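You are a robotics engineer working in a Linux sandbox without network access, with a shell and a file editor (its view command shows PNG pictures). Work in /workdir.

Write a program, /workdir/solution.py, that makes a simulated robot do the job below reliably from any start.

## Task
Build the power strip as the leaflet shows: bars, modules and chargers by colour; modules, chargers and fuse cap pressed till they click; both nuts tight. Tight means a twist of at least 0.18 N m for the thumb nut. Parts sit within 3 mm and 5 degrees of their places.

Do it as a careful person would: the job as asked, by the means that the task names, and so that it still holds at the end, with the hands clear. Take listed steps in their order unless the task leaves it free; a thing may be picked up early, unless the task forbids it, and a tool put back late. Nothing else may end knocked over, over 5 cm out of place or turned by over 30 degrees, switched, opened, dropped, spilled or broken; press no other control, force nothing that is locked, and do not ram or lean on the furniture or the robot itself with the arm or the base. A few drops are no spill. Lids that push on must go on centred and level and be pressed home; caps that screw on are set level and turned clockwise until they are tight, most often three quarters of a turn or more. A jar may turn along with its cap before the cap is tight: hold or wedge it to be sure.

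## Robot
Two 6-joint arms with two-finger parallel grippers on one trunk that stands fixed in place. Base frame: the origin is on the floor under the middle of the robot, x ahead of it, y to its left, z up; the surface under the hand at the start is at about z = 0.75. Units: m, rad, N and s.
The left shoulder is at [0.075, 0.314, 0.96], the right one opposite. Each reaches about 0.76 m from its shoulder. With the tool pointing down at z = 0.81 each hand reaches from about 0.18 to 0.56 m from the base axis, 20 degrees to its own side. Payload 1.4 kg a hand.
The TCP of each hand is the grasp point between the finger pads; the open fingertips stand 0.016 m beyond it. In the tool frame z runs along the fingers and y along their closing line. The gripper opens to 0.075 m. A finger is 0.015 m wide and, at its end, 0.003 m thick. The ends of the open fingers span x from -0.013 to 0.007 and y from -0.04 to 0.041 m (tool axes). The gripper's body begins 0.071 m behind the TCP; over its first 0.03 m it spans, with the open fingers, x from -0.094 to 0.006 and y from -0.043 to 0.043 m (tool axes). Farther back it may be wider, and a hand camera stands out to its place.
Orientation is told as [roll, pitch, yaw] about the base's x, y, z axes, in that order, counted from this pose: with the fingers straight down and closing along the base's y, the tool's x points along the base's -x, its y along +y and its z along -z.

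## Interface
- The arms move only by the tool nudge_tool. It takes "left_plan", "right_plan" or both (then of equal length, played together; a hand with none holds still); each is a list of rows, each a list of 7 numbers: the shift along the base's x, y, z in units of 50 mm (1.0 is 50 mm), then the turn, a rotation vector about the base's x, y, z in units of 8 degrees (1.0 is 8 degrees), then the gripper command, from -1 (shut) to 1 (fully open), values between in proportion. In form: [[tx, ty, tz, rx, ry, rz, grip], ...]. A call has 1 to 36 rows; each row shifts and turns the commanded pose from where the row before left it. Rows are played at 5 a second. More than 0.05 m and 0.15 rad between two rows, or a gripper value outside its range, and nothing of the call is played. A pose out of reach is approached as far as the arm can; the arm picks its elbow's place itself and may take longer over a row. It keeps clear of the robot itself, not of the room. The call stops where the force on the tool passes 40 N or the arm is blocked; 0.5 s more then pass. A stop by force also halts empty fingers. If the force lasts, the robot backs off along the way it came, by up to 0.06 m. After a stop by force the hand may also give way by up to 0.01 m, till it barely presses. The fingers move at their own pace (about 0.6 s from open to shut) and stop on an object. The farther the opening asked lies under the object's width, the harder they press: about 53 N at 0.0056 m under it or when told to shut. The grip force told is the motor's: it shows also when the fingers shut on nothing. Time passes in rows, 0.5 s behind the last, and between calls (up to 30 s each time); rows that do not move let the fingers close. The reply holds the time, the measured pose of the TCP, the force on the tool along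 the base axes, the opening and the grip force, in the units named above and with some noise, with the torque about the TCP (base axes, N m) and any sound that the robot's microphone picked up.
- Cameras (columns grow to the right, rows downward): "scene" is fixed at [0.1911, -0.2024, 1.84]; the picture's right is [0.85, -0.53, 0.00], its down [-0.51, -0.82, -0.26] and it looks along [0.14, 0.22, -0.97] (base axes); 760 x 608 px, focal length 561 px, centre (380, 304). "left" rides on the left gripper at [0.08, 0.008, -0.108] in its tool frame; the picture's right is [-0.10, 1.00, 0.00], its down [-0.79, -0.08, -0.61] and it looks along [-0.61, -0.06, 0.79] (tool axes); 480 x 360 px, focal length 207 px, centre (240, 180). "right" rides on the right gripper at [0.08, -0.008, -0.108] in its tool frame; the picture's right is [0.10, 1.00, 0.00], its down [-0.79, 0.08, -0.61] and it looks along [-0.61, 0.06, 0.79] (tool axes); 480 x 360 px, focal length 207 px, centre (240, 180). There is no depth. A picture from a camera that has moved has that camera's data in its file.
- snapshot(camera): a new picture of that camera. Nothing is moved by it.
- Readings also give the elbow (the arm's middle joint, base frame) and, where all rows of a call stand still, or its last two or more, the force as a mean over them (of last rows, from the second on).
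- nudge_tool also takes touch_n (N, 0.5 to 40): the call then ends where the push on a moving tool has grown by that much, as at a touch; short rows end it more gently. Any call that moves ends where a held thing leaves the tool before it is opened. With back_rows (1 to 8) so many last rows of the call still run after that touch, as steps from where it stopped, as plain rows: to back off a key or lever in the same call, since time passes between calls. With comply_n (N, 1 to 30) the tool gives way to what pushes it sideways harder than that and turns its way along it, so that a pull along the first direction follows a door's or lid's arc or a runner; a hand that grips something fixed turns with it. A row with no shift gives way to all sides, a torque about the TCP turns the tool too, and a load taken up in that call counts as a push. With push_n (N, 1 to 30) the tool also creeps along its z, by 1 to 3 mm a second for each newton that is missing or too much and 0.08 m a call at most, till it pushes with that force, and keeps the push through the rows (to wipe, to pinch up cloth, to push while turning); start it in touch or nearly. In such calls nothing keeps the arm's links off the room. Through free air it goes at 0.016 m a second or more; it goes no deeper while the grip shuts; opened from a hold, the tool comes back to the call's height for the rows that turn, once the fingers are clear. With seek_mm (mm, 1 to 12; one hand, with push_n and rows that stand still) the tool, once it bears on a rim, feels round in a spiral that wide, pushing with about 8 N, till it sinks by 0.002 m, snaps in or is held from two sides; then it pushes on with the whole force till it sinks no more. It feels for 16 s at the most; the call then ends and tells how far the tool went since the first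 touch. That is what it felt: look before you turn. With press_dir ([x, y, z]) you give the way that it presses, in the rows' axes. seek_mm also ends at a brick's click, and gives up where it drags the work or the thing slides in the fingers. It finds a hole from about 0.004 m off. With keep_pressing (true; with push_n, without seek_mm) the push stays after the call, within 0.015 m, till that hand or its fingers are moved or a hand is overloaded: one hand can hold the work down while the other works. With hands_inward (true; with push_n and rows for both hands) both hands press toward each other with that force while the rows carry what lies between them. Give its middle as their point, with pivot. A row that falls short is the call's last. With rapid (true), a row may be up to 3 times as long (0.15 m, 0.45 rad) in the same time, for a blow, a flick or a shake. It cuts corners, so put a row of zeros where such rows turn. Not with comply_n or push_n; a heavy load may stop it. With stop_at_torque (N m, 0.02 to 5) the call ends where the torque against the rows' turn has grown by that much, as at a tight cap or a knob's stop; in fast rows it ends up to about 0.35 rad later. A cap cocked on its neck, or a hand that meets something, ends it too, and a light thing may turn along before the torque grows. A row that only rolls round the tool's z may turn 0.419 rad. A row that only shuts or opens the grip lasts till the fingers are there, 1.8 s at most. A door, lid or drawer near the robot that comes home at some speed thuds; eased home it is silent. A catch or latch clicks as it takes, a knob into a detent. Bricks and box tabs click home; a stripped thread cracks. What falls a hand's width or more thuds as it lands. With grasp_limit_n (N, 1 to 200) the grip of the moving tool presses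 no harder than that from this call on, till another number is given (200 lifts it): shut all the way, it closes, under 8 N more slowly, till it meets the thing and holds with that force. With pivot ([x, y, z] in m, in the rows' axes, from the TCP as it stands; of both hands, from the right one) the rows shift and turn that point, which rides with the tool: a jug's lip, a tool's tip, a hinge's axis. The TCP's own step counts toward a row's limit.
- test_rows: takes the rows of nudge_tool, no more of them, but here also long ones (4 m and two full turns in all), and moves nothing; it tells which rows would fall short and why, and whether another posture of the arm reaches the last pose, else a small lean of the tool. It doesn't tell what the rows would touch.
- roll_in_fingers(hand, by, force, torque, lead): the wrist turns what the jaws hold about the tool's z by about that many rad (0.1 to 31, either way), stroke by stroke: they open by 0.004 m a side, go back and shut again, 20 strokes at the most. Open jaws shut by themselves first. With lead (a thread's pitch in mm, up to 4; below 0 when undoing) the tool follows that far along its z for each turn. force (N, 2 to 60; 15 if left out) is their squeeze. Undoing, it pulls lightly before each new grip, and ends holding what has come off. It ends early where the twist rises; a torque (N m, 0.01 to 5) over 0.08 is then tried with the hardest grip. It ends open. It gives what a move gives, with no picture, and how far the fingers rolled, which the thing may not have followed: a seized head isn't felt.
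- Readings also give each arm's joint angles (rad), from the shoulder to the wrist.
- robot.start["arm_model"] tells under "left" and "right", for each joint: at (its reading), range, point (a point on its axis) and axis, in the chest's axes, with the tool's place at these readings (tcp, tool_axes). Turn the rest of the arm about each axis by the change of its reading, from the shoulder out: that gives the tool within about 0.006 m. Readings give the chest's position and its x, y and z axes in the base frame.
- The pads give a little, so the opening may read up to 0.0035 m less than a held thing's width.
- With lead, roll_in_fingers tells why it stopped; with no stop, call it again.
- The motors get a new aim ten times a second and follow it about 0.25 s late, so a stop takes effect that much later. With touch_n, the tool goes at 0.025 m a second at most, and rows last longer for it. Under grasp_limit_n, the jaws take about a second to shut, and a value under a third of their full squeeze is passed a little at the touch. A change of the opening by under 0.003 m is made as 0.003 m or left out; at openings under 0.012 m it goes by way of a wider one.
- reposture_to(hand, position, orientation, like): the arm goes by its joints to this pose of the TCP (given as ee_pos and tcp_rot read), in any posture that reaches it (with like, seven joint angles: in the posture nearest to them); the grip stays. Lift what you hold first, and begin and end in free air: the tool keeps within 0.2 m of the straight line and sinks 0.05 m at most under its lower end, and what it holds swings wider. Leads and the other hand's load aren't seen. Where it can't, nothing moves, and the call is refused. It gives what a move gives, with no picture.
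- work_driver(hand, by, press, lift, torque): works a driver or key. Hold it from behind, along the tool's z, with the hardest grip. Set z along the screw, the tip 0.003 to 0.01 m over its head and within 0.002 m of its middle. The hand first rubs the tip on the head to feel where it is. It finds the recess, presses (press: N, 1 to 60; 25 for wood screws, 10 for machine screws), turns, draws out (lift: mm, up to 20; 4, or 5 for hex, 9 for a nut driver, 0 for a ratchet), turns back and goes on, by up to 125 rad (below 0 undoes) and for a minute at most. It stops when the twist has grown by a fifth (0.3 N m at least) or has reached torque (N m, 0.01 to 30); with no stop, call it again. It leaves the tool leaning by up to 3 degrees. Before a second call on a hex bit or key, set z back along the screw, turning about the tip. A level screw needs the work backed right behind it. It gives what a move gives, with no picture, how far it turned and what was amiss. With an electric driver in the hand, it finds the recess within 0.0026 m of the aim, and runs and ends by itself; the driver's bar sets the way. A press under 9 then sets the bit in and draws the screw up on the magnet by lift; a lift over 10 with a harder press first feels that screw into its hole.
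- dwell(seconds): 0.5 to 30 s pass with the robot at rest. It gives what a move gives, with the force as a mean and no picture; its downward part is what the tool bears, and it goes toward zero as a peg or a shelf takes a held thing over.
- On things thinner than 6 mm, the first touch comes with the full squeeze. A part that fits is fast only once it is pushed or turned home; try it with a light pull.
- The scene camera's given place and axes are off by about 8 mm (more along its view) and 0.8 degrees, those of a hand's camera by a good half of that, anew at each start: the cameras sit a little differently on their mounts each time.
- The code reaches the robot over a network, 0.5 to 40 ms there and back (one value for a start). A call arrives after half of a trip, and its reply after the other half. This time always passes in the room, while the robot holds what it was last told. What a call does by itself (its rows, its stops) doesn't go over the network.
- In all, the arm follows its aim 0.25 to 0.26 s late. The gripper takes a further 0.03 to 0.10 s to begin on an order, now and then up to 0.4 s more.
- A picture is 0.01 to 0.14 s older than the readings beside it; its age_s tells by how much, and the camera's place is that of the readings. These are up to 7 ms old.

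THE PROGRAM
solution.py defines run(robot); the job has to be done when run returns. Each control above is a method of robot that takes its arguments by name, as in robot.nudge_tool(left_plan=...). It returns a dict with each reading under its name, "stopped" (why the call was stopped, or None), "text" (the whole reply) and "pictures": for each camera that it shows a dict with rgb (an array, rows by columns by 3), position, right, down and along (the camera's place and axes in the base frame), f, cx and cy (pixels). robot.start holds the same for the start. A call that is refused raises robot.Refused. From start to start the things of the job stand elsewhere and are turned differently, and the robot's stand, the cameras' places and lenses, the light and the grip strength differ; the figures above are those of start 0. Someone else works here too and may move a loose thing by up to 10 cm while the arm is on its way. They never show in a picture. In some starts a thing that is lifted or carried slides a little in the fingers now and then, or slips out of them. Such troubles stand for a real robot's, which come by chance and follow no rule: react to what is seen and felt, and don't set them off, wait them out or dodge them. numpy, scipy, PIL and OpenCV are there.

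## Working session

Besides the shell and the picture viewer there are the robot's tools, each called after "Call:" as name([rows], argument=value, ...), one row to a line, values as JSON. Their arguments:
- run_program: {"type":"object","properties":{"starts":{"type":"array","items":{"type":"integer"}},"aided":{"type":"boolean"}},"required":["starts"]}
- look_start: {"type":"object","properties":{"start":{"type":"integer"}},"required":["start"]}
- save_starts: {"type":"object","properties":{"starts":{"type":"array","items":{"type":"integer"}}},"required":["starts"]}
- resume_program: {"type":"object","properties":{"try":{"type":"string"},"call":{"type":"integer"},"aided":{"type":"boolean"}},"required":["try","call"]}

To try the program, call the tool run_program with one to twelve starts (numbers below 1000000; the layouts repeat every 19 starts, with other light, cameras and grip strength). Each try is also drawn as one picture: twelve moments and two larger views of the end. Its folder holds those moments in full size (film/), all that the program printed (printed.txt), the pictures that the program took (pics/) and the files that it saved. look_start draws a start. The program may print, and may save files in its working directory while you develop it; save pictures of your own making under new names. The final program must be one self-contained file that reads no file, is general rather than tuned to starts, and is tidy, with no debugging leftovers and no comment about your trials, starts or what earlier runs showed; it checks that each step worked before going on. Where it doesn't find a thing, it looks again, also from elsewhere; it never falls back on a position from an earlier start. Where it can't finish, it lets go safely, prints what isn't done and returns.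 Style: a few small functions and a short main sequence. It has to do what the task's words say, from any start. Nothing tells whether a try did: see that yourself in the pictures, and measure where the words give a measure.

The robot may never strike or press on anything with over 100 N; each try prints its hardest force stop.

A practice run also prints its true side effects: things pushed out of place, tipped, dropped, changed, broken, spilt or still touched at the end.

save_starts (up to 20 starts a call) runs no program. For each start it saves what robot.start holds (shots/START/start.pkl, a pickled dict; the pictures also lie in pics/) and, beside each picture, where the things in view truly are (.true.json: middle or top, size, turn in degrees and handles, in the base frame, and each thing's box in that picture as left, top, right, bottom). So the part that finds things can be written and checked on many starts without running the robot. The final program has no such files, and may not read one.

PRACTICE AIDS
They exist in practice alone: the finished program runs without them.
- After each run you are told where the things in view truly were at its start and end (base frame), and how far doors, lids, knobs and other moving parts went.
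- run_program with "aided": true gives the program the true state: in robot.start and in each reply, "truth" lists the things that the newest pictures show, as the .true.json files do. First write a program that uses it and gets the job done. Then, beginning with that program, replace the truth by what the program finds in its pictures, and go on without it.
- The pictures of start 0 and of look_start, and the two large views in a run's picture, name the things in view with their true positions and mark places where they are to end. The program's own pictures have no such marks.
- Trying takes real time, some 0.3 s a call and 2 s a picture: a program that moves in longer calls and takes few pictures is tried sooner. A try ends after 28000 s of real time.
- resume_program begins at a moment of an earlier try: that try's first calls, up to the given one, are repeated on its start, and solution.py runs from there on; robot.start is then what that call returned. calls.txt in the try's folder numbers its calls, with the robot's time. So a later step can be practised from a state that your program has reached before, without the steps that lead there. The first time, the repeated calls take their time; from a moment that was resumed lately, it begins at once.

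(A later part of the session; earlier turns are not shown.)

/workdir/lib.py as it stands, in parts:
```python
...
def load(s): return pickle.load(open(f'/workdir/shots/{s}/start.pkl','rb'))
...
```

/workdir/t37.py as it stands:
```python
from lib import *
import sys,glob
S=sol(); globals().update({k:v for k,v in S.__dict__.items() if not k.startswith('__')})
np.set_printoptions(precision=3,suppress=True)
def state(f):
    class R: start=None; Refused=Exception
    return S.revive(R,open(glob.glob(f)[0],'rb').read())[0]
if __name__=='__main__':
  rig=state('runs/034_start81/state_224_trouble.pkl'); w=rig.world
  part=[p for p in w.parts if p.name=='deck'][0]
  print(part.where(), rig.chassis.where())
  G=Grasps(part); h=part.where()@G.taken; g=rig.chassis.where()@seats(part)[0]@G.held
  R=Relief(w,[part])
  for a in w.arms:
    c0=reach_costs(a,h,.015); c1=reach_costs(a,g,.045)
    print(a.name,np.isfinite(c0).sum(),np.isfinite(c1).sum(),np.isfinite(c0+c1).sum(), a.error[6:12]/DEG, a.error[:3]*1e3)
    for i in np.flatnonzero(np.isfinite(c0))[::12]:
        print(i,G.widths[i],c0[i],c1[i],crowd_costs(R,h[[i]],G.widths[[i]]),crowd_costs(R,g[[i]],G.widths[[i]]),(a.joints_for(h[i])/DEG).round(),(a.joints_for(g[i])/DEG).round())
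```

```bash
cd /workdir && cat src/g_motion.py src/i_plan.py src/y_job.py
```

```text
# ---------------------------------------------------------------- moving

# The upward force (N) beyond which a hand surely bears on something.
BEARING = 5


class Trouble(Exception):
    """A step did not work."""


def lerp(start, end, stride, swing=6 * DEG):
    """Poses along the straight way, without its start."""
    step = gap(end, start)
    count = int(max(1, np.ceil(size(step[:3]) / stride), np.ceil(size(step[3:]) / swing)))
    return [moved(start, step * (k + 1) / count) for k in range(count)]


class Rig:
    """The robot together with what is known of its surroundings."""

    def __init__(self, robot):
        self.robot, self.world = robot, World(robot.start)
        self.arms, self.chassis, self.blank = self.world.arms, self.world.add("chassis"), self.world.saved()
        self.heard, self.kit, self.spots = "", [], []

    def other(self, arm):
        return self.arms[arm.side > 0]

    def send(self, arm, steps, **options):
        grip = float(np.clip(2 * arm.opening / OPEN - 1, -1, 1))
        rows = [[*map(float, (step / doubt(50, 8)).round(5)), grip] for step in steps]
        try:
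            reply = self.robot.nudge_tool(**{arm.name + "_plan": rows}, **options)
        except self.robot.Refused as refusal:
            arm.aim = arm.felt_aim()
            raise Trouble(f"a move was refused: {refusal}")
        self.world.read(reply)
        self.heard += reply["text"]
        return reply

    def play(self, arm, aims, rest=1, **options):
        """Sends the arm's aim through these poses, then rests for some rows. Gives why it stopped early, if it did."""
        steps = [gap(b, a) for a, b in zip([arm.aim] + aims, aims)] + [np.zeros(6)] * rest
        arm.aim = ([arm.aim] + aims)[-1]
        for first in range(0, len(steps), 36):
            reply = self.send(arm, steps[first:first + 36], **options)
            if reply["stopped"] or "out of reach" in reply["text"]:
                self.send(arm, [np.zeros(6)] * 2)
                arm.aim, arm.trim = arm.felt_aim(), np.zeros(6)
                break
        played(arm, steps, options, reply)  #D
        other = self.other(arm)
        if "meet the other arm" in reply["text"] and not other.held:
            self.line(other, moved(other.where(), Y * other.side * 0.03))
        return reply["stopped"]

    def follow(self, arm, joints, rest=1, press=0.0, twist=0.0, learn=0.5, **stop):
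        """Moves through these joint angles, aiming ahead by what friction takes, a downward push (N) and a clockwise twist (N m).

        Tells whether it was stopped, which is only to be expected while it pushes."""
        aims, way, strain = [arm.aim], 0, arm.strain(np.r_[-press * Z, -twist * Z])
        for before, q in zip([arm.q, *joints], joints):
            way = np.clip(way + (q - before) / (0.5 * FRICTION), -1, 1)
            aims += lerp(aims[-1], moved(forward(arm.side, q + way * FRICTION + strain), arm.trim), 0.012 if press else 0.049, 0.149)
        stopped = self.play(arm, aims[1:], rest, **stop)
        if stopped and press <= 0:
            raise Trouble("the arm was stopped")
        if arm.force[2] < BEARING:
            arm.trim = np.clip(arm.trim + learn * gap(forward(arm.side, joints[-1]), arm.reading), -doubt(20, 5), doubt(20, 5))
        return bool(stopped)

    def line(self, arm, T, stride=0.012, **options):
        self.follow(arm, arm.joints_for(lerp(arm.where(), T, stride)), **options)

    def ease(self, arm):
        """Takes back the push of a hand that bears on something, and tells whether it did."""
        bears = arm.force[2] > BEARING
        if bears:
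            self.follow(arm, [arm.q], learn=0)
        return bears

    def reach(self, arm, T, tolerance=0.8 * MM):
        """Moves straight to a pose, and corrects what is left."""
        for allowed in tolerance * np.array([1, 1, 1, 1.3, 1.7, 2.5]):
            if size(gap(T, arm.where()) * [1, 1, 0.5, 0.05, 0.05, 0.05]) < allowed:
                return
            self.line(arm, T)
            note("  miss", gap(arm.where(), T))  #D
            if self.ease(arm):
                break
        raise Trouble("the hand cannot get there")

    def swing(self, arm, T, rest=1):
        """Moves by the joints."""
        goal = arm.joints_for(T)
        count = int(np.abs((goal - arm.q) * [2, 2, 2, 1.3, 1.3, 1]).max() / 0.12) + 1
        self.follow(arm, np.linspace(arm.q, goal, count + 1)[1:], rest)

    def grip(self, arm, opening, squeeze=200):
        arm.opening = opening
        self.play(arm, [], 2, grasp_limit_n=squeeze)

    def view(self, arm):
        picture = self.robot.snapshot(camera=arm.name)["pictures"][arm.name]
        shot(self, arm, picture)  #D
        return View(picture, arm, self.world.postures())


# ---------------------------------------------------------------- planning

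def box_points(low, high, spacing):
    points = np.stack(np.meshgrid(*[np.linspace(a, b, int((b - a) / spacing) + 2) for a, b in zip(low, high)]), -1)
    return points[((points == low) | (points == high)).any(-1)] * MM


def finger_points():
    rows = [[z] + [np.interp(z, FINGER_LEVELS[:, 0], column) for column in FINGER_LEVELS.T[1:]] for z in np.arange(16, -66, -4.5)]
    return np.array([(x, side * y, z) for z, far, close, *faces in rows for y in faces for side in ENDS
                     for x in np.linspace(far, close, int((close - far) / 6) + 2)]) * MM


# The robot's chest, with as much of the space under it as a hand rises when it lifts a part.
CHEST_LOW, CHEST_HIGH = np.array([(-0.163, -0.45, 0.78), (0.163, 0.45, 0.88)])
SIGHT_LINE = np.linspace((80, 0, -108), (0, 0, 16), 16) * MM
FINGER_POINTS = finger_points()
BULK_POINTS = np.vstack([box_points((-94, -46, -101), (6, 46, -69), 13), box_points((-80, -36, -210), (-8, 36, -101), 25),
                         box_points((-94, -43, -66), (-80, 43, -54), 15),
                         apply(shifted(80, 0, -108) @ turned(Y, -37.6), box_points((-22, -31, -30), (7, 31, 2), 13))])


def fingers_at(opening):
    return FINGER_POINTS + np.sign(FINGER_POINTS) * Y * opening / 2


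def body_room(places):
    """How far these points stay from the robot's chest and shoulders."""
    return min(np.maximum(CHEST_LOW - places, places - CHEST_HIGH).max(1).min(), size(np.abs(places[:, :2]) - (0.06, 0.3)).min() - 0.055)


def overhang(places):
    """How far these points have to move ahead to be well in front of the robot's chest."""
    return ((CHEST_HIGH[0] + 0.025 - places[..., 0]) * (np.abs(places) < CHEST_HIGH + 0.02).all(-1)).max(-1)


class Relief:
    """The heights of all known things over the table, in cells of a millimetre."""

    def __init__(self, world, without=()):
        heights = np.full((900, 1500), TABLE, np.float32)
        solids = [apply(part.where(), solid) for part in world.parts if part not in without for solid in part.shape.solids]
        solids += [apply(part.homes[0], STAND) for part in world.parts if part.fitted and part.kind in ("deck", "plate")]
        for solid in sorted(solids, key=lambda solid: solid[:, 2].max()):
            cv2.fillConvexPoly(heights, cv2.convexHull(self.cells(solid)[:, ::-1].copy()), solid[:, 2].max())
        self.heights = {0: heights}

    def cells(self, points):
        return np.clip((points[..., :2] - GRID[0, 0]) / MM + 0.5, 0, [899, 1499]).astype(np.int32)

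    def room(self, poses, points, margin):
        """How high the points stay, at each pose, over whatever lies within the margin (mm) of them."""
        if margin not in self.heights:
            self.heights[margin] = cv2.dilate(self.heights[0], cv2.getStructuringElement(cv2.MORPH_ELLIPSE, (2 * margin + 1,) * 2))
        if len(poses) > 500:
            return np.concatenate([self.room(half, points, margin) for half in np.array_split(poses, 2)])
        places = apply_each(poses, points)
        cells = self.cells(places)
        return (places[..., 2] - self.heights[margin][cells[..., 0], cells[..., 1]]).min(1)


# How each kind is gripped: the closing line as a turn of the part's y, the width, the middle of the pads and a cost.
HOLDS = {
    "bar": [(np.eye(4), 3, (0, 0, z), cost) for z, cost in ((3, 0), (5, 1), (7, 2.5))]
    + [(turned(X, -90), 18, (0, y, 0), cost) for y, cost in ((3, -0.9), (5.5, -0.5), (7.5, 0.5), (8.5, 1.5), (9.5, 2.5))],
    "deck": [(np.eye(4), 56, (0, 0, z), cost) for z, cost in ((2, 0), (5, 1))]
    + [(turned(Z, 90), 5, (0, y, z), 2 * z - 22 + abs(y) / 20) for y in (-10, 0, 10) for z in (14, 15.5)],
    "plate": [(np.eye(4), 58, (0, 0, z), cost) for z, cost in ((2, 0), (5, 1), (9, 20))]
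    + [(turned(Z, 90), 8.7, (0, 0, z), cost) for z, cost in ((4, 3), (7, 12), (9, 20))],
    "module": [(turned(Z, yaw), 40, (0, 0, z), cost) for yaw in (0, 90) for z, cost in ((22, 0), (25, 1))],
    "block": [(turned(Z, yaw), width, (0, 0, z), cost) for yaw, width in ((0, 56), (90, 34)) for z, cost in ((13, 0), (16, 0.5))],
    "nut": [(turned(Z, 11.25 * k), (28.6, 28, 26.4, 28)[k % 4], (0, 0, z), cost + (3, 4, 0, 4)[k % 4])
            for k in range(16) for z, cost in ((12, 0), (15, 0.5), (19, 3))],
    "fuse": [(turned(Z, yaw), 6.3, (0, 0, 29), 0) for yaw in range(0, 180, 20)] + [(np.eye(4), 6.3, (-x, 0, 31), x) for x in (6, 7, 8)],
    "cap": [(turned(Z, yaw), 20.3, (0, 0, z), cost) for yaw in range(0, 180, 15) for z, cost in ((16, 0), (21, 1))],
    "charger": [(turned(Z, yaw), width, (x, 0, z), abs(z - 28) / 8 + abs(x) / 4) for yaw, width in ((0, 33), (90, 22))
                for z in (10, 19, 28, 37) for x in ((0,) if yaw else (-8, -4, 0, 4, 8))]
    + [(turned(X, 90), 44, (x, 0, 22), 4) for x in (-13, 13)]}
# The holds for parts that have to be turned upright; the last of each kind only serves to free a wedged part.
FALLEN_HOLDS = {
    "module": [(turned(Z, yaw), 44, (0, 0, z), cost) for yaw in (0, 90) for z, cost in ((8, 0), (4, 1))] + [(turned(X, 90), 30, (0, 0, 15), 0)],
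    "block": [(turned(Z, yaw), width, (0, 0, 10), 0) for yaw, width in ((0, 56), (90, 34))] + [(turned(X, 90), 20, (0, 0, 10), 0)],
    "nut": [(turned(Z, yaw), 26.4, (0, 0, z), 0) for yaw in np.arange(22.5, 180, 45) for z in (5, 11)] + [(turned(X, 90), 17, (0, 0, 8.5), 0)],
    "cap": [(turned(Z, yaw), 20.3, (0, 0, z), 0) for yaw in range(0, 180, 10) for z in (9, 15)] + [(turned(X, 90), 24, (0, 0, 12), 0)]}
PAD = shifted(0, 0, 8)
# How much wider than a part the fingers may open, each with the room (mm) that they then need.
GAPES = ((14 * MM, 4), (9 * MM, 2), (5 * MM, 1))


class Grasps:
    """All ways to hold a part: the tool's pose in its frame, the width between the fingers, and a cost.

    A bar taken with the hand leaning sideways tips to lie flat between the pads, so it is then held otherwise than taken."""

    def __init__(self, part, alongs=None):
        alongs = alongs or {"bar": range(-64, 65, 32), "plate": (-50, 0, 50)}.get(part.kind, (0,))
        rolls = {"bar": range(-10, 11) if part.tipped() else range(-42, 43, 3), "deck": range(-9, 10, 3), "plate": (-6, 0, 6)}.get(part.kind, (0,))
        pitches = range(-42, 43, 6) if part.long else range(-175, 181, 5) if part.kind == "charger" or tilt(part.where()) > 35 else range(-42, 61, 3)
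        shorts = {"nut": (0, 5), "cap": (0, 5), "module": (0, -10)}.get(part.kind, (0,))
        holds = (FALLEN_HOLDS if part.fallen() else HOLDS)[part.kind]
        hands, rows = np.array([turned(Y, -pitch) @ DOWN @ inv(PAD) for pitch in pitches]), []
        for (line, width, middle, cost), along, flip, roll, short in product(holds, alongs, (0, 180), rolls, shorts):
            pads = shifted(along) @ shifted(*middle) @ line @ turned(Z, flip) @ shifted(-short)
            pinch = shifted(z=(1 - middle[2]) / 2 * (width == 3))
            taken = pads @ pinch @ turned(X, roll) @ inv(pinch) @ hands
            cost += abs(along) * (1 + cost) / 25 + 1.5 * abs(short) + abs(roll) * (3 if width == 18 else 0.5)
            rows += zip(taken, pads @ hands if width == 3 else taken, repeat(width * MM), repeat(cost))
        self.taken, self.held, self.widths, self.costs = map(np.array, zip(*rows))


def raised(poses, height):
    poses = np.array(poses)
    poses[..., 2, 3] += height
    return poses


def reach_costs(arm, hands, lift=0.045):
    """The cost of working at each of these tool poses; infinite beyond the arm's reach."""
    q, above = arm.joints_for(hands), arm.joints_for(raised(hands, lift))
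    room = np.minimum(joint_room(q), joint_room(above))
    lean, stretch = np.arccos(np.clip(-hands[..., 2, 2], -1, 1)), np.maximum(45 * DEG - q[..., 2], 0)
    cost = (lean / (30 * DEG)) ** 2 + 2 * np.maximum(1 - room / (20 * DEG), 0) ** 2 + 0.1 * q[..., 5] ** 2 + (stretch / (6 * DEG)) ** 2
    return np.where((room > 2 * DEG) & (lean < 62 * DEG) & (q[..., 0] * arm.side > -1.15) & (q[..., 1] > 0), cost, np.inf)


def crowd_costs(relief, hands, widths):
    """The cost of the open hand's nearness to other things; infinite where it would touch them."""
    costs = np.interp(relief.room(hands, BULK_POINTS, 7), [0, 5 * MM, 18 * MM], [18, 3, 0], np.inf)
    for width in np.unique(widths):
        chosen = np.flatnonzero((widths == width) & np.isfinite(costs))
        costs[chosen] += np.select([relief.room(hands[chosen], fingers_at(width + gape), margin) > 0.7 * MM for gape, margin in GAPES],
                                   [0, 0.5, 2], np.inf)
        for index in chosen[hands[chosen, 0, 3] < 0.35]:
            room = body_room(apply(hands[index], np.vstack([fingers_at(width + 0.014), BULK_POINTS])))
            costs[index] += np.interp(room, [2 * MM, 14 * MM, 28 * MM], [40, 8, 0], np.inf) + 100 * overhang(apply(hands[index], SIGHT_LINE))
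    return costs


def hand_costs(arms, relief, hands, width, lift=0.0):
    """For each arm, the cost of having the hand at each of these poses."""
    costs = np.array([reach_costs(arm, hands, lift) for arm in arms])
    open_ = np.isfinite(costs).any(0)
    costs[:, open_] += crowd_costs(relief, hands[open_], np.full(open_.sum(), width))
    return costs


def cheapest_way(world, part, grasps, goals, stops):
    """The cheapest chain of carries from where a part lies to a goal, by way of the stops.

    Gives its first carry: the arm, the grasp, and the number of the goal or stop at which it ends."""
    places, relief = np.array([part.where(), *goals, *stops]), Relief(world, [part])
    holds = [grasps.taken] + [grasps.held] * (len(places) - 1)
    needs = [(0.015, 1)] + [(0.045, 2)] * len(goals) + [(0.03, 1)] * len(stops)
    costs = np.array([[weight * reach_costs(arm, place @ hold, lift) + (np.inf if arm.held else grasps.costs / 2) for arm in world.arms]
                      for place, hold, (lift, weight) in zip(places, holds, needs)], np.float32)
    costs[0] += 5 * sum(size((places[0] @ grasps.taken - failed)[:, :3, :3]).max(1) < 0.25 for failed in part.failed)
    checked = set()
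    while True:
        reached, carries = np.r_[0, np.full(len(places) - 1, np.inf)], {0: []}
        for _ in range(3):
            taken = reached[:, None, None] + costs
            total = (taken.min(0) + costs).reshape(len(places), -1) + 3 * (1 + len(part.homes))
            for end in np.flatnonzero(total.min(1) < reached):
                arm, grasp = divmod(total[end].argmin(), len(grasps.held))
                start = taken[:, arm, grasp].argmin()
                reached[end], carries[end] = total[end].min(), carries[start] + [(arm, grasp, end)]
        goal = 1 + reached[1:1 + len(goals)].argmin()
        if goal not in carries:
            if part.parent not in world.arms:
                part.stuck += 1
                world.forget(part)
            raise Trouble("no hand can bring it to its place")
        fresh = {0, *[end for _, _, end in carries[goal]]} - checked
        if not fresh:
            arm, grasp, end = carries[goal][0]
            note("way", part.name, reached[goal], [(int(a), int(g), int(e)) for a, g, e in carries[goal]], len(goals), len(checked))  #D
            return world.arms[arm], (grasps.taken[grasp], grasps.held[grasp], grasps.widths[grasp]), end - 1
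        for index in fresh:
            open_ = np.flatnonzero(np.isfinite(costs[index]).any(0))
            costs[index][:, open_] += crowd_costs(relief, places[index] @ holds[index][open_], grasps.widths[open_])
        checked |= fresh


def route(world, arm, T):
    """Readings along the lowest way to a tool pose that passes clear over everything, and in front of the robot's chest."""
    relief, goal = Relief(world, [arm.held]), arm.joints_for(T)
    load = [apply(arm.held.local, arm.held.shape.points[::5])] if arm.held else []
    points = np.vstack([fingers_at(max(arm.width, arm.opening))[::3], BULK_POINTS, *load])
    count = int(np.abs((goal - arm.q) * [2, 2, 2, 1.3, 1.3, 1]).max() / (0.08 if arm.held else 0.12)) + 1
    level = np.array([arm.where(q) for q in np.linspace(arm.q, goal, count + 1)])
    level[:, 0, 3] += overhang(apply_each(level, points))
    needed = np.maximum((0.035 if arm.held and arm.held.long else 0.018) - relief.room(level, points, 18), 0)
    lifts = np.minimum(np.maximum.accumulate(needed), np.maximum.accumulate(needed[::-1])[::-1])
    poses = np.array([arm.where(), level[0], *raised(level, lifts), level[-1], arm.where(goal)])
    joints = arm.joints_for(poses[1:][np.abs(np.diff(poses, axis=0)).max((1, 2)) > 2 * MM][:-1])
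    joints[:, 3:] = np.clip(joints, JOINT_LOW + 0.02, JOINT_HIGH - 0.02)[:, 3:]
    note("route", arm.name, count, lifts.max(), relief.room(np.array([arm.where(q) for q in [*joints, goal]]), points, 4).min())  #D
    return [*joints, goal]


# ---------------------------------------------------------------- the job

ATTEMPTS = 8


def leaflet_steps(rig):
    """Each part with its places, in the leaflet's order; parts of one kind go from left to right."""
    leftward, steps = np.sign(rig.chassis.where()[1, 0]), []
    for kind in FITS:
        parts = sorted([part for part in rig.kit if part.kind == kind], key=lambda part: -part.where()[1, 3] * (kind != "bar"))
        ends = (leftward, -leftward) if kind in ("block", "nut") else repeat(0)
        steps += sorted(zip(parts, map(seats, parts, ends)), key=lambda step: -leftward * step[1][0][0, 3])
    return steps


def install(rig, part, places):
    """Does what is still to be done for one part: find it, fetch it, fit it and, if it is a nut, tighten it."""
    if part not in rig.world.parts:
        find_again(rig, part)
    if part.stuck > 1:
        part.stuck = 1
        drag(rig, part)
    if not (part.fitted and size(offset(rig, part, part.seat)[:2]) < 5 * MM):
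        if part.parent not in rig.arms:
            part.seat = fetch(rig, part, places)
        fit(rig, part.parent, part, part.seat)
    if part.kind == "nut":
        tighten(rig, part)


def install_next(rig, steps):
    """Does the next step. A part that no hand could take waits till the others of its kind are out of its way."""
    steps.sort(key=lambda step: (list(FITS).index(step[0].kind), step[0].stuck > 0))
    part, places = steps[0]
    part.failed or note("===== install", part.name)  #D
    try:
        install(rig, part, places)
    except Trouble as trouble:
        part.failed.append(part.taken)
        raise Trouble(f"{part.name}: {trouble}")
    steps.pop(0)
    keep(part.name, rig)  #D


def attempt(rig, step, *details):
    """Tries a step till it has worked, and tells whether it did."""
    for _ in range(ATTEMPTS):
        try:
            free_hands(rig)
            step(rig, *details)
            return True
        except Trouble as trouble:
            print(trouble)
            note("TROUBLE", trouble); keep("trouble", rig)  #D
    return False


def withdraw(rig):
    free_hands(rig, for_good=True)
    for arm in sorted(rig.arms, key=lambda arm: -arm.where()[2, 3]):
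        park(rig, arm)
```

```bash
cd /workdir && cat src/e_arm.py; cat exp/m_flat.py; cat src/dbg.py
```

```text
# ---------------------------------------------------------------- arms

DOWN = pose(axes=np.diag([-1.0, 1.0, -1.0]))
UPPER_ARM, FOREARM, ELBOW_BEND, WRIST = 0.264, np.hypot(0.245, 0.06), np.arctan2(0.06, 0.245), 0.074
WRIST_TO_TOOL = np.array([0.044, 0, 0.1663])
JOINT_LOW, JOINT_HIGH = np.array([[-2.0, -1.0, 0.45, -1.535, -1.535, -2.059], [2.0, 2.059, 2.75, 1.535, 1.535, 2.059]])
FRICTION, STIFFNESS = np.array([0.13, 0.35, 0.3, 0.25, 0.25, 0.27]) * DEG, np.array([80, 80, 80, 10, 10, 10])
OPEN = 0.075


def forward(side, q):
    """Tool pose for the joint angles, which all count about the base's positive axes when the tool hangs down."""
    elbow, pitch = q[1] + q[2] - ELBOW_BEND, q[1] + q[2] + q[3] - np.pi
    out = 0.02 + UPPER_ARM * np.sin(q[1]) + FOREARM * np.sin(elbow) - WRIST * np.sin(pitch)
    up = UPPER_ARM * np.cos(q[1]) + FOREARM * np.cos(elbow) - WRIST * np.cos(pitch)
    axes = turn(Z * q[0]) @ turn(Y * pitch) @ turn(X * q[4]) @ turn(Z * q[5]) @ DOWN[:3, :3]
    return pose(axes @ WRIST_TO_TOOL + [0.06 + out * np.cos(q[0]), 0.3 * side + out * np.sin(q[0]), 0.96 + up], axes)


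def backward(side, T):
    """Joint angles for one or many tool poses; beyond its reach the arm comes out stretched."""
    wrist = T[..., :3, 3] - T[..., :3, :3] @ WRIST_TO_TOOL - [0.06, 0.3 * side, 0.96]
    heading = np.arctan2(wrist[..., 1], wrist[..., 0])
    cos, sin, axes = np.cos(heading)[..., None], np.sin(heading)[..., None], T[..., :3, :3] @ DOWN[:3, :3]
    ahead, left = cos * axes[..., 0, :] + sin * axes[..., 1, :], cos * axes[..., 1, :] - sin * axes[..., 0, :]
    pitch = np.arctan2(ahead[..., 2], axes[..., 2, 2])
    out, up = size(wrist[..., :2]) - 0.02 + WRIST * np.sin(pitch), wrist[..., 2] + WRIST * np.cos(pitch)
    bend = np.arccos(np.clip((out ** 2 + up ** 2 - UPPER_ARM ** 2 - FOREARM ** 2) / (2 * UPPER_ARM * FOREARM), -1, 0.996))
    shoulder = np.arctan2(out, up) - np.arctan2(FOREARM * np.sin(bend), UPPER_ARM + FOREARM * np.cos(bend))
    return np.stack([heading, shoulder, bend + ELBOW_BEND, pitch - shoulder - bend - ELBOW_BEND + np.pi,
                     np.arcsin(np.clip(-left[..., 2], -1, 1)), np.arctan2(left[..., 0], left[..., 1])], -1)


def joint_room(q):
    return np.minimum(q - JOINT_LOW, JOINT_HIGH - q).min(-1)


def hand_pose(place, yaw=0.0, pitch=0.0, roll=0.0):
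    """Fingers down, then pitched so that they point away from the camera's side, then turned; in degrees."""
    return pose(place) @ turned(Z, yaw) @ turned(X, roll) @ turned(Y, -pitch) @ DOWN


class Arm:
    """An arm's readings, and its estimated errors: of its base, joint zeros, sag, play and tool, and a passing rest."""
    ERRORS = np.r_[doubt((3, 5, 6), 0.6), np.array([0.6, 0.8, 0.8, 3.5, 1.5, 1.8, 0.5, 0.5, 0.5, 0.05]) * DEG,
                   doubt((0.7, 0.7, 2), 0.3), doubt(0.9, 0.2)]

    def __init__(self, name, start):
        self.name, self.side = name, 1 if name == "left" else -1
        self.error, self.play, self.q, self.slot = np.zeros(len(self.ERRORS)), 0.0, np.zeros(6), None
        self.read(start)
        picture = start["pictures"][name]
        axes = Rotation.from_matrix(np.c_[picture["right"], picture["down"], picture["along"]]).as_matrix()
        self.mount = inv(self.reading) @ pose(picture["position"], axes)
        self.aim, self.trim, self.opening, self.held, self.held_width = self.reading, np.zeros(6), OPEN, None, 0.0

    def read(self, reply):
        axes = Rotation.from_euler("xyz", reply[self.name + "_tcp_rot"]).as_matrix()
        self.reading = pose(reply[self.name + "_ee_pos"], axes) @ DOWN
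        q = backward(self.side, self.reading)
        self.play, self.q = np.clip(self.play + (q[0] - self.q[0]) / (0.15 * DEG), -1, 1), q
        self.width = reply[self.name + "_gripper_width"]
        self.force = np.array(reply.get(self.name + "_mean force", reply[self.name + "_ft_force"]))
        self.torque = np.array(reply[self.name + "_ft_torque"])

    def bent(self, q, e):
        """How far the joints truly stand from their readings."""
        q1, q2, q3, q4 = np.moveaxis(q[..., 1:5], -1, 0)
        return e[6:12] + np.stack(np.broadcast_arrays(-(0.12 * DEG + e[15]) * self.play, DEG + e[12] * (np.sin(q1) - 0.7), 0,
                                                      (0.7 * DEG + e[13]) * np.sin(q1 + q2 + q3), -(0.9 * DEG + e[14]) * np.sin(q4), 0), -1)

    def base(self, e):
        foot = pose([0.06, 0.3 * self.side, 0.92])
        return moved(foot, np.r_[0, 0, 0, e[3:6] - Y * 1.2 * DEG]) @ inv(foot)

    def shift(self, q, e, sense):
        """The shift that offsets most of the wrist's error; it fades as the elbow straightens."""
        full = e[:3] + X * 0.21 * e[9]
        out = full[0] * np.cos(q[..., 0]) + full[1] * np.sin(q[..., 0])
        most = 0.017 * (q[..., 2] - ELBOW_BEND - sense * np.sign(out) * 4 * DEG)
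        return full * np.clip(most / (np.abs(out) + 1e-9), 0, 1)[..., None]

    def where(self, q=None, error=None):
        """Where the tool truly is at these joint readings."""
        q, e = self.q if q is None else q, self.error if error is None else error
        T = self.base(e) @ forward(self.side, q + self.bent(q, e)) @ moved(np.eye(4), e[16:22])
        return moved(T, e[22:] + np.r_[self.shift(q, e, 1), 0, 0, 0])

    def joints_for(self, poses):
        """The joint readings at which the tool truly has this pose, or each of these."""
        e, poses = self.error, np.array(poses)
        poses[..., :3, 3] -= e[22:25]
        poses[..., :3, :3] = turn(-e[25:]) @ poses[..., :3, :3]
        poses = inv(self.base(e)) @ poses @ inv(moved(np.eye(4), e[16:22]))
        poses[..., :3, 3] -= self.shift(backward(self.side, poses), e, -1)
        q = backward(self.side, poses)
        return q - self.bent(q - self.bent(q, e), e)

    def strain(self, wrench):
        """How far the soft joints must be aimed ahead for the tool to exert this force and torque."""
        return np.array([gap(forward(self.side, self.q + 1e-5 * e), forward(self.side, self.q)) for e in np.eye(6)]) / 1e-5 @ wrench / STIFFNESS

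    def felt_aim(self):
        """Where the motors aim, to judge by their upright effort; the rest is mostly friction."""
        return forward(self.side, self.q - self.strain(np.r_[self.force * Z, self.torque * Z]))

    def slopes(self, count):
        slopes, here = np.zeros((6, count)), self.where()
        nudged = np.array([self.where(error=self.error + 1e-5 * e) for e in np.eye(len(self.error))])
        spins = nudged[:, :3, :3] @ here[:3, :3].T
        slopes[:, self.slot] = np.c_[nudged[:, :3, 3] - here[:3, 3], spins[:, [2, 0, 1], [1, 2, 0]]].T / 1e-5
        return slopes

    def absorb(self, step):
        self.error = self.error + step

    def hand(self):
        """The gripper's shapes in the tool's frame."""
        return [(PALM, np.eye(4))] + [(FINGERS[side], pose(Y * side * self.width / 2)) for side in ENDS]


def finger_edges(view, width, mount):
    counts = (size(np.diff(FINGER_OUTLINE, axis=0)) / MM).astype(int) + 2
    pairs = list(zip(FINGER_OUTLINE, FINGER_OUTLINE[1:], counts))
    points = np.vstack([a + (b - a) * (np.arange(n)[:, None] + 0.5) / n for a, b, n in pairs]) + Y * width / 2
    tangents = np.vstack([np.tile(b - a, (n, 1)) for a, b, n in pairs])
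    points, tangents = np.vstack([points, points * [1, -1, 1]]), np.vstack([-tangents, tangents * [1, -1, 1]])
    across = unit(np.cross(apply(inv(mount), points), tangents @ mount[:3, :3])[:, :2])
    return Edges(view, points, across, np.tile([0.5, 0, 0], (len(points), 1)))


def fit_mount(shots, told):
    """The camera's true place on the hand, from pictures of the fingers at several openings, and how well it fits."""
    spread = doubt(6, 0.5)
    draws = np.random.default_rng(2).normal(size=(4000, 6)) * doubt(6, 0.01)
    poses = np.linalg.inv(many_moved(told, draws))
    mount = inv(poses[np.argmax(sum(finger_edges(view, width, told).scores(poses, 3.0) for view, width in shots))])
    for reach in (6, 5, 4, 3, 2, 2, 1.5, 1.5):
        found = [finger_edges(view, width, mount).offsets(inv(mount), reach) for view, width in shots]
        offset, weight, slope = map(np.concatenate, zip(*found))
        slope = -slope @ both(mount[:3, :3].T) @ carried(mount, np.eye(4))
        weight = 3 * weight / (1 + (3 * offset / reach) ** 2)
        mount = moved(mount, np.linalg.solve(slope.T @ (slope * weight[:, None]) + np.diag(spread ** -2),
                                             slope.T @ (weight * offset) + gap(told, mount) / spread ** 2))
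    return mount, np.mean((weight > 0) & (np.abs(offset) < 0.8))


def trial(rig, part, along=45, pitch=0, roll=0, squeeze=15, press=6, after=None, relax=False):
    arm = rig.arms[0]; T = part.where()
    yaw = heading(T[:3, 0] * np.sign(T[1, 0])) - 180
    ax = T[:3, 0] * np.sign(T[1, 0])
    hand = hand_pose([*(T[:3, 3] + ax * along * MM)[:2], 0.7505], yaw, pitch, roll) @ shifted(z=-16)
    hand = raised(hand, max(0.7507 - apply(hand, fingers_at(0.024))[:, 2].min(), 0))
    grasp = inv(T) @ hand
    arm.opening = 0.04
    travel(rig, arm, raised(hand, 0.025)); look(rig, arm, part)
    arm.opening = 0.026
    rig.reach(arm, raised(part.where() @ grasp, 0.008), 1.5 * MM); look(rig, arm, part)
    hand = part.where() @ grasp
    with suppress(Trouble): rig.reach(arm, raised(hand, 0.003), 2 * MM)
    rig.line(arm, hand, press=press, learn=0)
    arm.opening = 0.021
    rig.follow(arm, [arm.q], press=press, learn=0, rest=2)
    rig.grip(arm, 0, squeeze); W = [arm.width]; H = arm.where(); F = arm.force[2]
    if after: rig.grip(arm, 0, after); W.append(arm.width)
    out = 'HELD'
    try:
        if relax:
            for p in (press / 2, 0): rig.follow(arm, [arm.q], press=p, learn=0)
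            W.append(arm.width); H = arm.where()
        for h in (4, 10, 30):
            rig.line(arm, raised(H, h * MM), 0.006, learn=0); W.append(arm.width)
            if arm.width < 0.01: raise Trouble('x')
        rig.robot.snapshot(camera='left'); t = [t for t in _TRUTH['t'] if t['name'] == 'green bus bar']
        out += str(t and (t[0]['foot_top_z'], t[0]['tilt']))
        for k in range(4):
            rig.follow(arm, arm.joints_for([raised(H, 0.015), raised(H, 0.03)] * 6), learn=0); W.append(arm.width)
            if arm.width < 0.01: raise Trouble('x')
        rig.line(arm, H, 0.005, press=1, learn=0)
    except Trouble: out = 'lost' + out[4:]
    print('z%.1f F%.0f up%.1f' % (H[2, 3] * 1e3, F, np.arcsin(H[2, 1] * np.sign(H[0, 1])) / DEG), ' '.join('%.1f' % (w * 1e3) for w in W), out)
    rig.grip(arm, 0.04); rig.line(arm, raised(H, 0.05))
    rig.world.put(part, None, T, doubt((10, 10, 0.5), (0.5, 0.5, 4)))
    if part not in look(rig, arm, part): find_again(rig, part)
def run(robot):
    robot = Spy(robot)
    rig, = revive(robot, _STATE)
    part = rig.steps[0][0]
    for k in CASES:
        print(k, end=' ')
        try: trial(rig, part, **k)
        except Exception as e:
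            import traceback; note(traceback.format_exc()); print(k, 'EXC', repr(e)[:200])
CASES = [{}, dict(along=0), dict(squeeze=8), dict(squeeze=30), dict(squeeze=200), dict(after=200), dict(press=2), dict(press=15), dict(relax=True),
         dict(roll=3), dict(roll=-3), dict(pitch=30), dict(pitch=-30), dict(along=0, squeeze=200), dict(along=0, squeeze=6)]
CASES = CASES * 2
import pickle, copy
_LOG = []
_TW = []
_SHOTS = []
np.set_printoptions(precision=1, suppress=True, linewidth=200)
def note(*a):
    if not _LOG: _LOG.append(open('log.txt', 'w'))
    a = [(x / doubt(1, 1)) if isinstance(x, np.ndarray) and x.shape == (6,) else round(float(x), 4) if isinstance(x, (float, np.floating)) else x for x in a]
    print(*a, file=_LOG[0], flush=True)
_CALLS = [0]
_TRUTH = {}
class Spy:
    def __init__(s, r): s.r = r; s.start = r.start; s.Refused = r.Refused
    def __getattr__(s, n):
        def f(**k):
            _CALLS[0] += 1
            r = getattr(s.r, n)(**k)
            if 'truth' in r: _TRUTH['t'] = r['truth']
            return r
        return f
def played(arm, rows, options, reply):
    extra = [l for l in reply['text'].split('\n') if not l.startswith(('left_', 'right_', 'chest', 'clock', 'left joints', 'right joints'))]
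    note('#%d' % _CALLS[0], reply['clock'], arm.name[0], len(rows), options or '', 'at', arm.where()[:3, 3] * 1e3, 'lag', gap(arm.aim, arm.reading)[:3] * 1e3, 'F', arm.force, 'w', arm.width * 1e3, *(['felt', gap(arm.felt_aim(), arm.aim)] if size(gap(arm.felt_aim(), arm.aim)[:3]) > 0.009 else []), *extra)
def shot(rig, arm, picture):
    w = rig.world
    _SHOTS.append(dict(call=_CALLS[0], arm=arm.name, pic={**picture, 'rgb': cv2.imencode('.png', picture['rgb'])[1]}, truth=_TRUTH.get('t'), cov=w.cov.astype(np.float64),
        arms=[{k: copy.copy(v) if k != 'held' else (w.parts.index(v) if v else None) for k, v in a.__dict__.items()} for a in w.arms],
        parts=[dict(name=p.name, local=p.local.copy(), slot=p.slot, parent=None if p.parent is None else (w.arms + w.parts).index(p.parent)) for p in w.parts]))
    note('#%d' % _CALLS[0], 'shot', len(_SHOTS) - 1, arm.name)
    with open('shots.pkl', 'ab') as f: pickle.dump(_SHOTS[-1], f)
    _SHOTS[-1] = None


import io, base64
class _P(pickle.Pickler):
    def persistent_id(s, o):
        if isinstance(o, type) and globals().get(o.__name__) is o and o.__module__ == World.__module__: return ('g', o.__name__)
        if o is SHADED_BAR: return ('g', 'SHADED_BAR')
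        if o is FALLEN_FUSE: return ('g', 'FALLEN_FUSE')
        if isinstance(o, Shape): return ('s', [k for k, v in SHAPES.items() if v is o][0])
        if isinstance(o, Spy): return ('r', 0)
def keep(name, *state):
    with open('state_%d_%s.pkl' % (_CALLS[0], name.replace(' ', '_')), 'wb') as f: _P(f).dump((_CALLS[0], state))
    import resource; note('KEEP', _CALLS[0], name, 'RSS', resource.getrusage(resource.RUSAGE_SELF).ru_maxrss // 1024, 'cpu', round(time.process_time()))
def revive(robot, data):
    class U(pickle.Unpickler):
        def persistent_load(s, p): return globals()[p[1]] if p[0] == 'g' else SHAPES[p[1]] if p[0] == 's' else robot
    _CALLS[0], state = U(io.BytesIO(data)).load()
    return state
_NM = {'strip chassis': 'chassis', 'module deck': 'deck', 'fuse module': 'black module', 'lamp module': 'grey module', 'usb module': 'green module', 'cartridge fuse': 'fuse'}
def _nm(n): return _NM.get(n, n.replace(' bus', '').replace(' socket', '').replace(' test', ''))
def told(part):
    c = apply(part.where(), (part.shape.low + part.shape.high) / 2)
    m = sorted([t for t in _TRUTH.get('t') or [] if _nm(t['name']) == part.name], key=lambda t: size(c - t['centre']))
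    note('  TRUE', part.name, 'est', c * 1e3, round(heading(part.where()[:3, 0]), 1), 'true', {k: v for k, v in m[0].items() if k not in ('name', 'box')} if m else None)

_DROP = {}
def inject(rig, arm, part, T):
    rng = _DROP.get('rng')
    if not rng or part.kind not in _DROP['kinds'] or part.failed or rng.random() > _DROP['p']: return
    park(rig, rig.other(arm)); joints = route(rig.world, arm, T)
    k = int(rng.integers(5, 10))
    aims = [arm.aim]
    for q in joints[:k + 2]: aims += lerp(aims[-1], moved(forward(arm.side, q), arm.trim), 0.049, 0.149)
    steps = [gap(b, a) for a, b in zip(aims, aims[1:])]
    if len(steps) > 30: rig.send(arm, steps[:-30][:36]); steps = steps[-30:]
    rows = [[*map(float, s / doubt(50, 8)), -1.0 if i < len(steps) - 3 else float(min(2 * (arm.held_width + 0.006) / OPEN - 1, 1))] for i, s in enumerate(steps)]
    rig.world.read(rig.robot.nudge_tool(**{arm.name + '_plan': rows})); arm.aim = aims[-1]
    rig.grip(arm, 0)
    note('DROP', part.name, k, len(joints), part.where()[:3, 3] * 1e3, 'on chassis', (inv(rig.chassis.where()) @ part.where())[:3, 3] * 1e3, arm.width)
    rig.robot.snapshot(camera='scene'); told(part); rig.view(arm); told(part)
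    raise Trouble('dropped')
```

```bash
cd /workdir && export OMP_NUM_THREADS=1 && ls shots | head -30 && ls shots/3 shots/3/pics && python3 -c "
import json
for s in (3,7):
    import glob
    for f in glob.glob(f'shots/{s}/pics/*scene*.true.json'):
        for t in json.load(open(f)): 
            if 'bar' in t['name'] or 'rack' in t['name'] or 'chassis' in t['name']: print(s, t)
"; python3 t72.py 010 | tail -50
```

```text
0
1
10
11
12
13
14
15
16
17
18
2
3
4
5
6
7
8
9
shots/3:
pics
start.pkl

shots/3/pics:
000_left.json
000_left.png
000_left.true.json
000_right.json
000_right.png
000_right.true.json
000_scene.json
000_scene.png
000_scene.true.json
018_start41 L3 green x 606 z 771.1 outer up 3.4 pitch -14 along -36 17.0 17.0 17.0 way
018_start45 L7 green x 508 z 768.0 outer up 0.8 pitch -0 along -41 16.9 0.0! TRO
020_start41 L3 green 17.0 17.0 17.0 way
020_start45 L7 green 16.9 16.9 16.9 way
032_start64 L7 green x 504 z 766.2 outer up 0.1 pitch -0 along -44 17.5 16.9 0.0! TRO
032_start64 L7 green x 499 z 766.4 outer up -0.0 pitch -0 along 46 17.5 0.0 TRO
032_start64 L7 green x 500 z 766.2 outer up -0.1 pitch 20 along -43 17.3 0.0! TRO
032_start64 L7 green x 499 z 766.6 outer up -0.1 pitch 21 along 41 17.3 16.6 0.0! TRO
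034_start79 L3 green 17.5 17.5 17.5 way
034_start83 L7 green 17.5 0.6! TRO
034_start83 L7 green 17.5 0.3! TRO
034_start83 L7 green 17.4 0.3! TRO
034_start83 L7 green 17.5 0.0! TRO
034_start83 L7 green 17.4 0.0! TRO
034_start83 L7 green 17.3 0.0! TRO
036_start102 L7 green 17.5 0.0! TRO
036_start102 L7 green 17.5 0.0! TRO
036_start102 L7 green 17.5 0.0! TRO
036_start102 L7 green 17.4 0.0! TRO
036_start102 L7 green 17.5 0.0! TRO
036_start102 L7 green 17.4 0.0! TRO
036_start98 L3 green 17.5 17.5 17.5 way
038_start117 L3 green x 605 z 763.2 outer up 2.1 pitch 6 along 45 17.6 17.6 17.6 way
038_start121 L7 green x 504 z 766.7 outer up -1.0 pitch -0 along -46 17.4 17.4 17.4 way
039_start136 L3 green x 604 z 765.7 outer up 2.2 pitch 0 along 45 17.4 17.4 0.0! TRO
039_start159 L7 green x 503 z 767.1 outer up -1.6 pitch -0 along -45 17.5 17.5 17.5 way
041_start152 L0 green x 446 z 775.0 outer up 6.2 pitch -6 along -43 0.0 TRO
041_start152 L0 green x 446 z 775.3 outer up 5.4 pitch -25 along -34 0.0 TRO
041_start178 L7 green x 501 z 765.9 outer up -2.8 pitch -0 along -45 17.5 17.5 17.5 way
042_start193 L3 green x 604 z 766.1 outer up 2.5 pitch -0 along 46 17.5 17.5 17.5 way
042_start197 L7 green x 505 z 767.5 outer up -0.9 pitch 0 along -45 17.6 17.6 17.6 way
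043_start167 L15 green x 561 z 769.7 outer up -2.2 pitch -12 along 46 17.5 17.5 17.5 way
044_start165 L13 green x 576 z 770.1 outer up -3.0 pitch -42 along 41 17.4 17.4 0.0! TRO
044_start165 L13 green x 441 z 766.5 outer up -1.0 pitch 0 along -45 17.4 17.4 17.4 way
044_start166 L14 brown x 533 z 767.6 outer up -9.7 pitch 4 along 47 0.0 TRO
044_start166 L14 brown x 531 z 768.9 outer up -7.2 pitch -17 along -40 17.3 0.0! TRO
047_start212 L3 green x 605 z 765.7 outer up 2.4 pitch 6 along 46 0.0 TRO
047_start212 L3 green x 604 z 766.4 outer up 1.6 pitch -24 along -39 17.3 17.3 0.0! TRO
047_start212 L3 green x 608 z 769.8 outer up 9.5 pitch 0 along 45 0.0 TRO
047_start212 L3 green x 616 z 770.8 outer up 11.6 pitch -12 along -41 0.0 TRO
047_start216 L7 green x 502 z 767.7 outer up -1.9 pitch -0 along -44 17.5 0.4! TRO
047_start216 L7 green x 498 z 767.7 outer up -1.9 pitch -0 along 45 17.5 0.0! TRO
047_start216 L7 green x 499 z 767.1 outer up -1.9 pitch 18 along -44 17.5 0.0! TRO
047_start216 L7 green x 498 z 767.9 outer up -1.7 pitch 17 along 42 17.5 0.8! TRO
047_start216 L7 green x 499 z 767.7 outer up -1.5 pitch -0 along -46 17.5 0.0! TRO
047_start216 L7 green x 497 z 767.3 outer up -1.5 pitch -0 along 46 17.5 0.0! TRO
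047_start216 L7 green x 498 z 768.8 outer up -1.5 pitch -18 along 45 17.5 0.0! TROTraceback (most recent call last):
  File "<string>", line 7, in <module>
    if 'bar' in t['name'] or 'rack' in t['name'] or 'chassis' in t['name']: print(s, t)
                ~^^^^^^^^
TypeError: string indices must be integers, not 'str'
```

```bash
cd /workdir && export OMP_NUM_THREADS=1 && ./st 047_start216 'install green bar' 60 '' 170; cat sh.py
```

```text
===== install green bar
way green bar 11.379 [(0, 3622, 1)] 1 2
#114 184.8 r 19 at [258.9 -479.3 950.4] lag [-1.6 0.8 1.7] F [0.6 0.5 0.8] w 19.9
#115 188.3 l 14 at [504. 315.7 798.6] lag [1.7 0.8 -2.3] F [-1.4 0.2 -0. ] w 43.3
#117 189.5 l 3 at [504.4 315.6 774.1] lag [0.4 0.9 -2.3] F [0.8 1.3 1. ] w 32.4
#118 190.5 l 2 at [506.5 316.6 774.4] lag [4.2 1.8 4.3] F [0.5 0.4 -0.4] w 32.4
#120 191.6 l 2 at [506.9 316.6 769.5] lag [-1.6 1.6 -5. ] F [-1.4 0.8 1.5] w 32.4
#121 192.7 l 3 at [506.5 315.9 768.2] lag [-9.5 -1.3 -19.2] F [-0.4 0.1 7.5] w 32.4
#122 194.3 l 5 at [503.3 316.1 768.3] lag [6.2 2. -9.2] F [-2.7 -0.2 4. ] w 20.7 felt [-11.5 -4.4 -2.2 -0.9 2.4 -0.3]
#123 195.4 l 3 at [502.4 315.5 767.7] lag [-6.4 -1.4 -16.4] F [0.5 0. 6.5] w 20.3
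 TRUE green bar est [510.8 272. 751.4] 96.1 true None
#125 196.9 l 2 {G: 15} at [506.3 316.3 767.1] lag [-6.8 -2.4 -16.6] F [-0.9 -0.1 5.4] w 17.5
#127 198.3 l 7 at [506.6 316.4 785.4] lag [-0.3 -0.2 -0.9] F [-0.4 0.1 0.3] w 0.4 stopped in row 4 (left hand): the held thing left the tool
TROUBLE green bar: the arm was stopped
#128 200.4 l 2 {G: 200} at [506.7 316.3 785.4] lag [-0.4 -0.1 -0.9] F [0.2 -0.1 -0.2] w 15.6
#129 202.0 l 5 at [507.2 316.2 830.6] lag [1.1 0.2 3.8] F [0.8 -0.2 -1.4] w 15.6
#130 205.4 l 14 at [516.7 243.7 923.6] lag [-0.6 -1.4 2.1] F [-0.3 0.1 -0.5] w 74.5
#132 208.3 l 11 at [389.6 266.7 925.2] lag [-1.3 0.1 1.7] F [1.9 -0.2 0.5] w 74.5
#134 212.4 l 17 at [561. 389.2 935.3] lag [1.5 0.6 -2.8] F [-1.8 -0.7 -0.6] w 74.5
#136 214.9 l 9 at [446.3 464.7 928.9] lag [-1.3 1.8 1. ] F [3.4 1.5 1.1] w 74.5
discover green bar [0.33, 0.2, 0.2, 0.19, 0.16]
discover green bar [0.94, 0.51, 0.39, 0.13, 0.13]
discover green bar [0.89, 0.44, 0.13, 0.13, 0.11]
guess green bar [510.8 272.1 752.1] [-0. 1. -0.] 0.8498
guess green bar [510.8 272.1 752.1] [-0. 1. -0.] 0.8443
guess green bar [510.8 272.1 752.1] [-0. 1. -0.] 0.8152
guess green bar [500. 272.5 760.5] [0. 0. 1.] 0.4058
guess green bar [500. 272.5 751.6] [0. 1. 0.] 0.865
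guess green bar [492.5 327.5 760.5] [0. 0. 1.] 0.1728
guess green bar [492.5 327.5 751.6] [0. 1. 0.] 0.7771
guess green bar [505. 220. 760.5] [0. 0. 1.] 0.1999
guess green bar [505. 220. 751.6] [0. 1. 0.] 0.7011
guess green bar [507.5 200. 760.5] [0. 0. 1.] 0.1706
guess green bar [507.5 200. 751.6] [0. 1. 0.] 0.6953
guess green bar [507.5 270. 760.5] [0. 0. 1.] 0.3888
guess green bar [507.5 270. 751.6] [0. 1. 0.] 0.8644
guess green bar [505. 272.5 759.6] [0. 1. 0.] 0.8493
way green bar 14.4237 [(0, 3307, 1)] 1 2
#138 225.5 l 17 at [502.3 319.3 795. ] lag [-1.4 -0.8 -3.8] F [-0.2 0. 0.4] w 42.5
#140 226.8 l 3 at [502.6 316.8 776. ] lag [-2.3 -1.1 -4.1] F [-0.2 1.1 1.1] w 32.4
#142 227.9 l 2 at [501.6 315.9 768.8] lag [-2.1 -0.6 -5.4] F [0.7 1.9 3.9] w 32.4 felt [-6. 2.4 -6.4 0.3 1.3 0.4]
#143 229.1 l 3 at [501. 316.4 768.2] lag [-10.3 2.2 -18. ] F [0.2 0.1 4.3] w 32.4
#144 230.8 l 6 at [498.5 315.6 767.7] lag [4.8 0.8 -8.5] F [-5.4 0.3 3.6] w 20.7 felt [-11.3 1.1 -2.2 0. 2.2 0.3]
#145 232.0 l 3 at [497.7 316. 767.7] lag [-10.2 2.3 -18.4] F [0. -0.5 5.5] w 20.7
 TRUE green bar est [505.8 271.7 751.9] 95.6 true None
#147 233.3 l 2 {G: 15} at [503.4 316.8 767.7] lag [-12.8 1.9 -18.4] F [0.2 -0. 5.5] w 17.5
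#149 234.5 l 7 at [503.2 315.7 786.2] lag [0.1 0.1 0.1] F [0.6 0.3 -0. ] w 0.0 stopped in row 4 (left hand): the held thing left the tool
TROUBLE green bar: the arm was stopped
#150 236.6 l 2 {G: 200} at [503.2 315.7 786.3] lag [0.2 -0.3 -0. ] F [-0.4 -0. -0. ] w 14.8
#151 238.2 l 5 at [502.6 315.9 831.5] lag [2.1 0.7 3.7] F [-0.4 0.4 0. ] w 14.8
#152 242.4 l 18 at [545.4 198.5 933.6] lag [0.6 -0.4 3.5] F [1.3 -0.5 -0.2] w 74.9
#154 247.1 l 20 at [410.5 271.6 934.8] lag [-0.8 0.9 0.7] F [2.1 0.1 0.8] w 74.9
#156 249.6 l 9 at [460.7 106.8 914.7] lag [2.5 -0.2 -2.1] F [-1.6 0.9 -0.5] w 74.9
#158 253.1 l 14 at [568.7 447.8 901. ] lag [0.9 -0.3 -1.5] F [-0.8 0.1 0. ] w 74.9
discover green bar [0.33, 0.19, 0.19, 0.17, 0.16]
discover green bar [0.88, 0.45, 0.13, 0.13, 0.12]
discover green bar [0.84, 0.13, 0.12, 0.11, 0.1]
guess green bar [508.5 270.9 751.8] [-0. 1. -0.] 0.8563
guess green bar [508.5 270.9 751.8] [-0. 1. -0.] 0.8411
guess green bar [508.5 270.9 751.8] [-0. 1. -0.] 0.799
#!/usr/bin/env python3
# sh.py run idx... [-s scale] [-c x0,y0,x1,y1] [-f (fit first)] [-n (no overlay)]
from lib import *
import sys,argparse,glob
ap=argparse.ArgumentParser(); ap.add_argument('run'); ap.add_argument('idx',nargs='+',type=int); ap.add_argument('-s',type=float,default=2); ap.add_argument('-c',default='0,0,480,360'); ap.add_argument('-f',action='store_true'); ap.add_argument('-n',action='store_true'); ap.add_argument('-k',type=int,default=2)
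a=ap.parse_args(); S=sol(); S.note=lambda *x:print(*[(y/S.doubt(1,1)) if isinstance(y,np.ndarray) and y.shape==(6,) else y for y in x])
run=glob.glob('runs/'+a.run+'*')[0][5:]
sh=shots(run); x0,y0,x1,y1=map(int,a.c.split(',')); ims=[]
for i in a.idx:
    d=sh[i]; w,arm,v=world_of(S,d,run)
    if a.f:
        class R: world=w; view=staticmethod(lambda arm:v); chassis=w.parts[0]
        S.look(R,arm)
    im=cv2.warpAffine(d['pic']['rgb'],np.float32([[a.s,0,-x0*a.s],[0,a.s,-y0*a.s]]),(int((x1-x0)*a.s),int((y1-y0)*a.s)),flags=cv2.INTER_CUBIC)
    C=arm.where()@arm.mount
    for p in [] if a.n else w.parts:
        L=S.inv(C)@p.where(); e=S.visible_edges(v,p.shape,L,w.scene(C,p))
        if not len(e.points): continue
        o,wt,_=e.offsets(L,1.5)
        for u,ok in zip((v.pixels(S.apply(L,e.points))-[x0,y0])*a.s,(wt>0)&(abs(o)<.9)): cv2.circle(im,tuple(np.round(u*8).astype(int)),5,(0,255,255) if ok else (255,0,255),-1,cv2.LINE_AA,3)
    cv2.putText(im,'%d #%d'%(i%len(sh),d['call']),(4,14),0,.5,(255,255,0))
    ims.append(im)
save('a.png',montage(ims,min(a.k,len(ims))))
```

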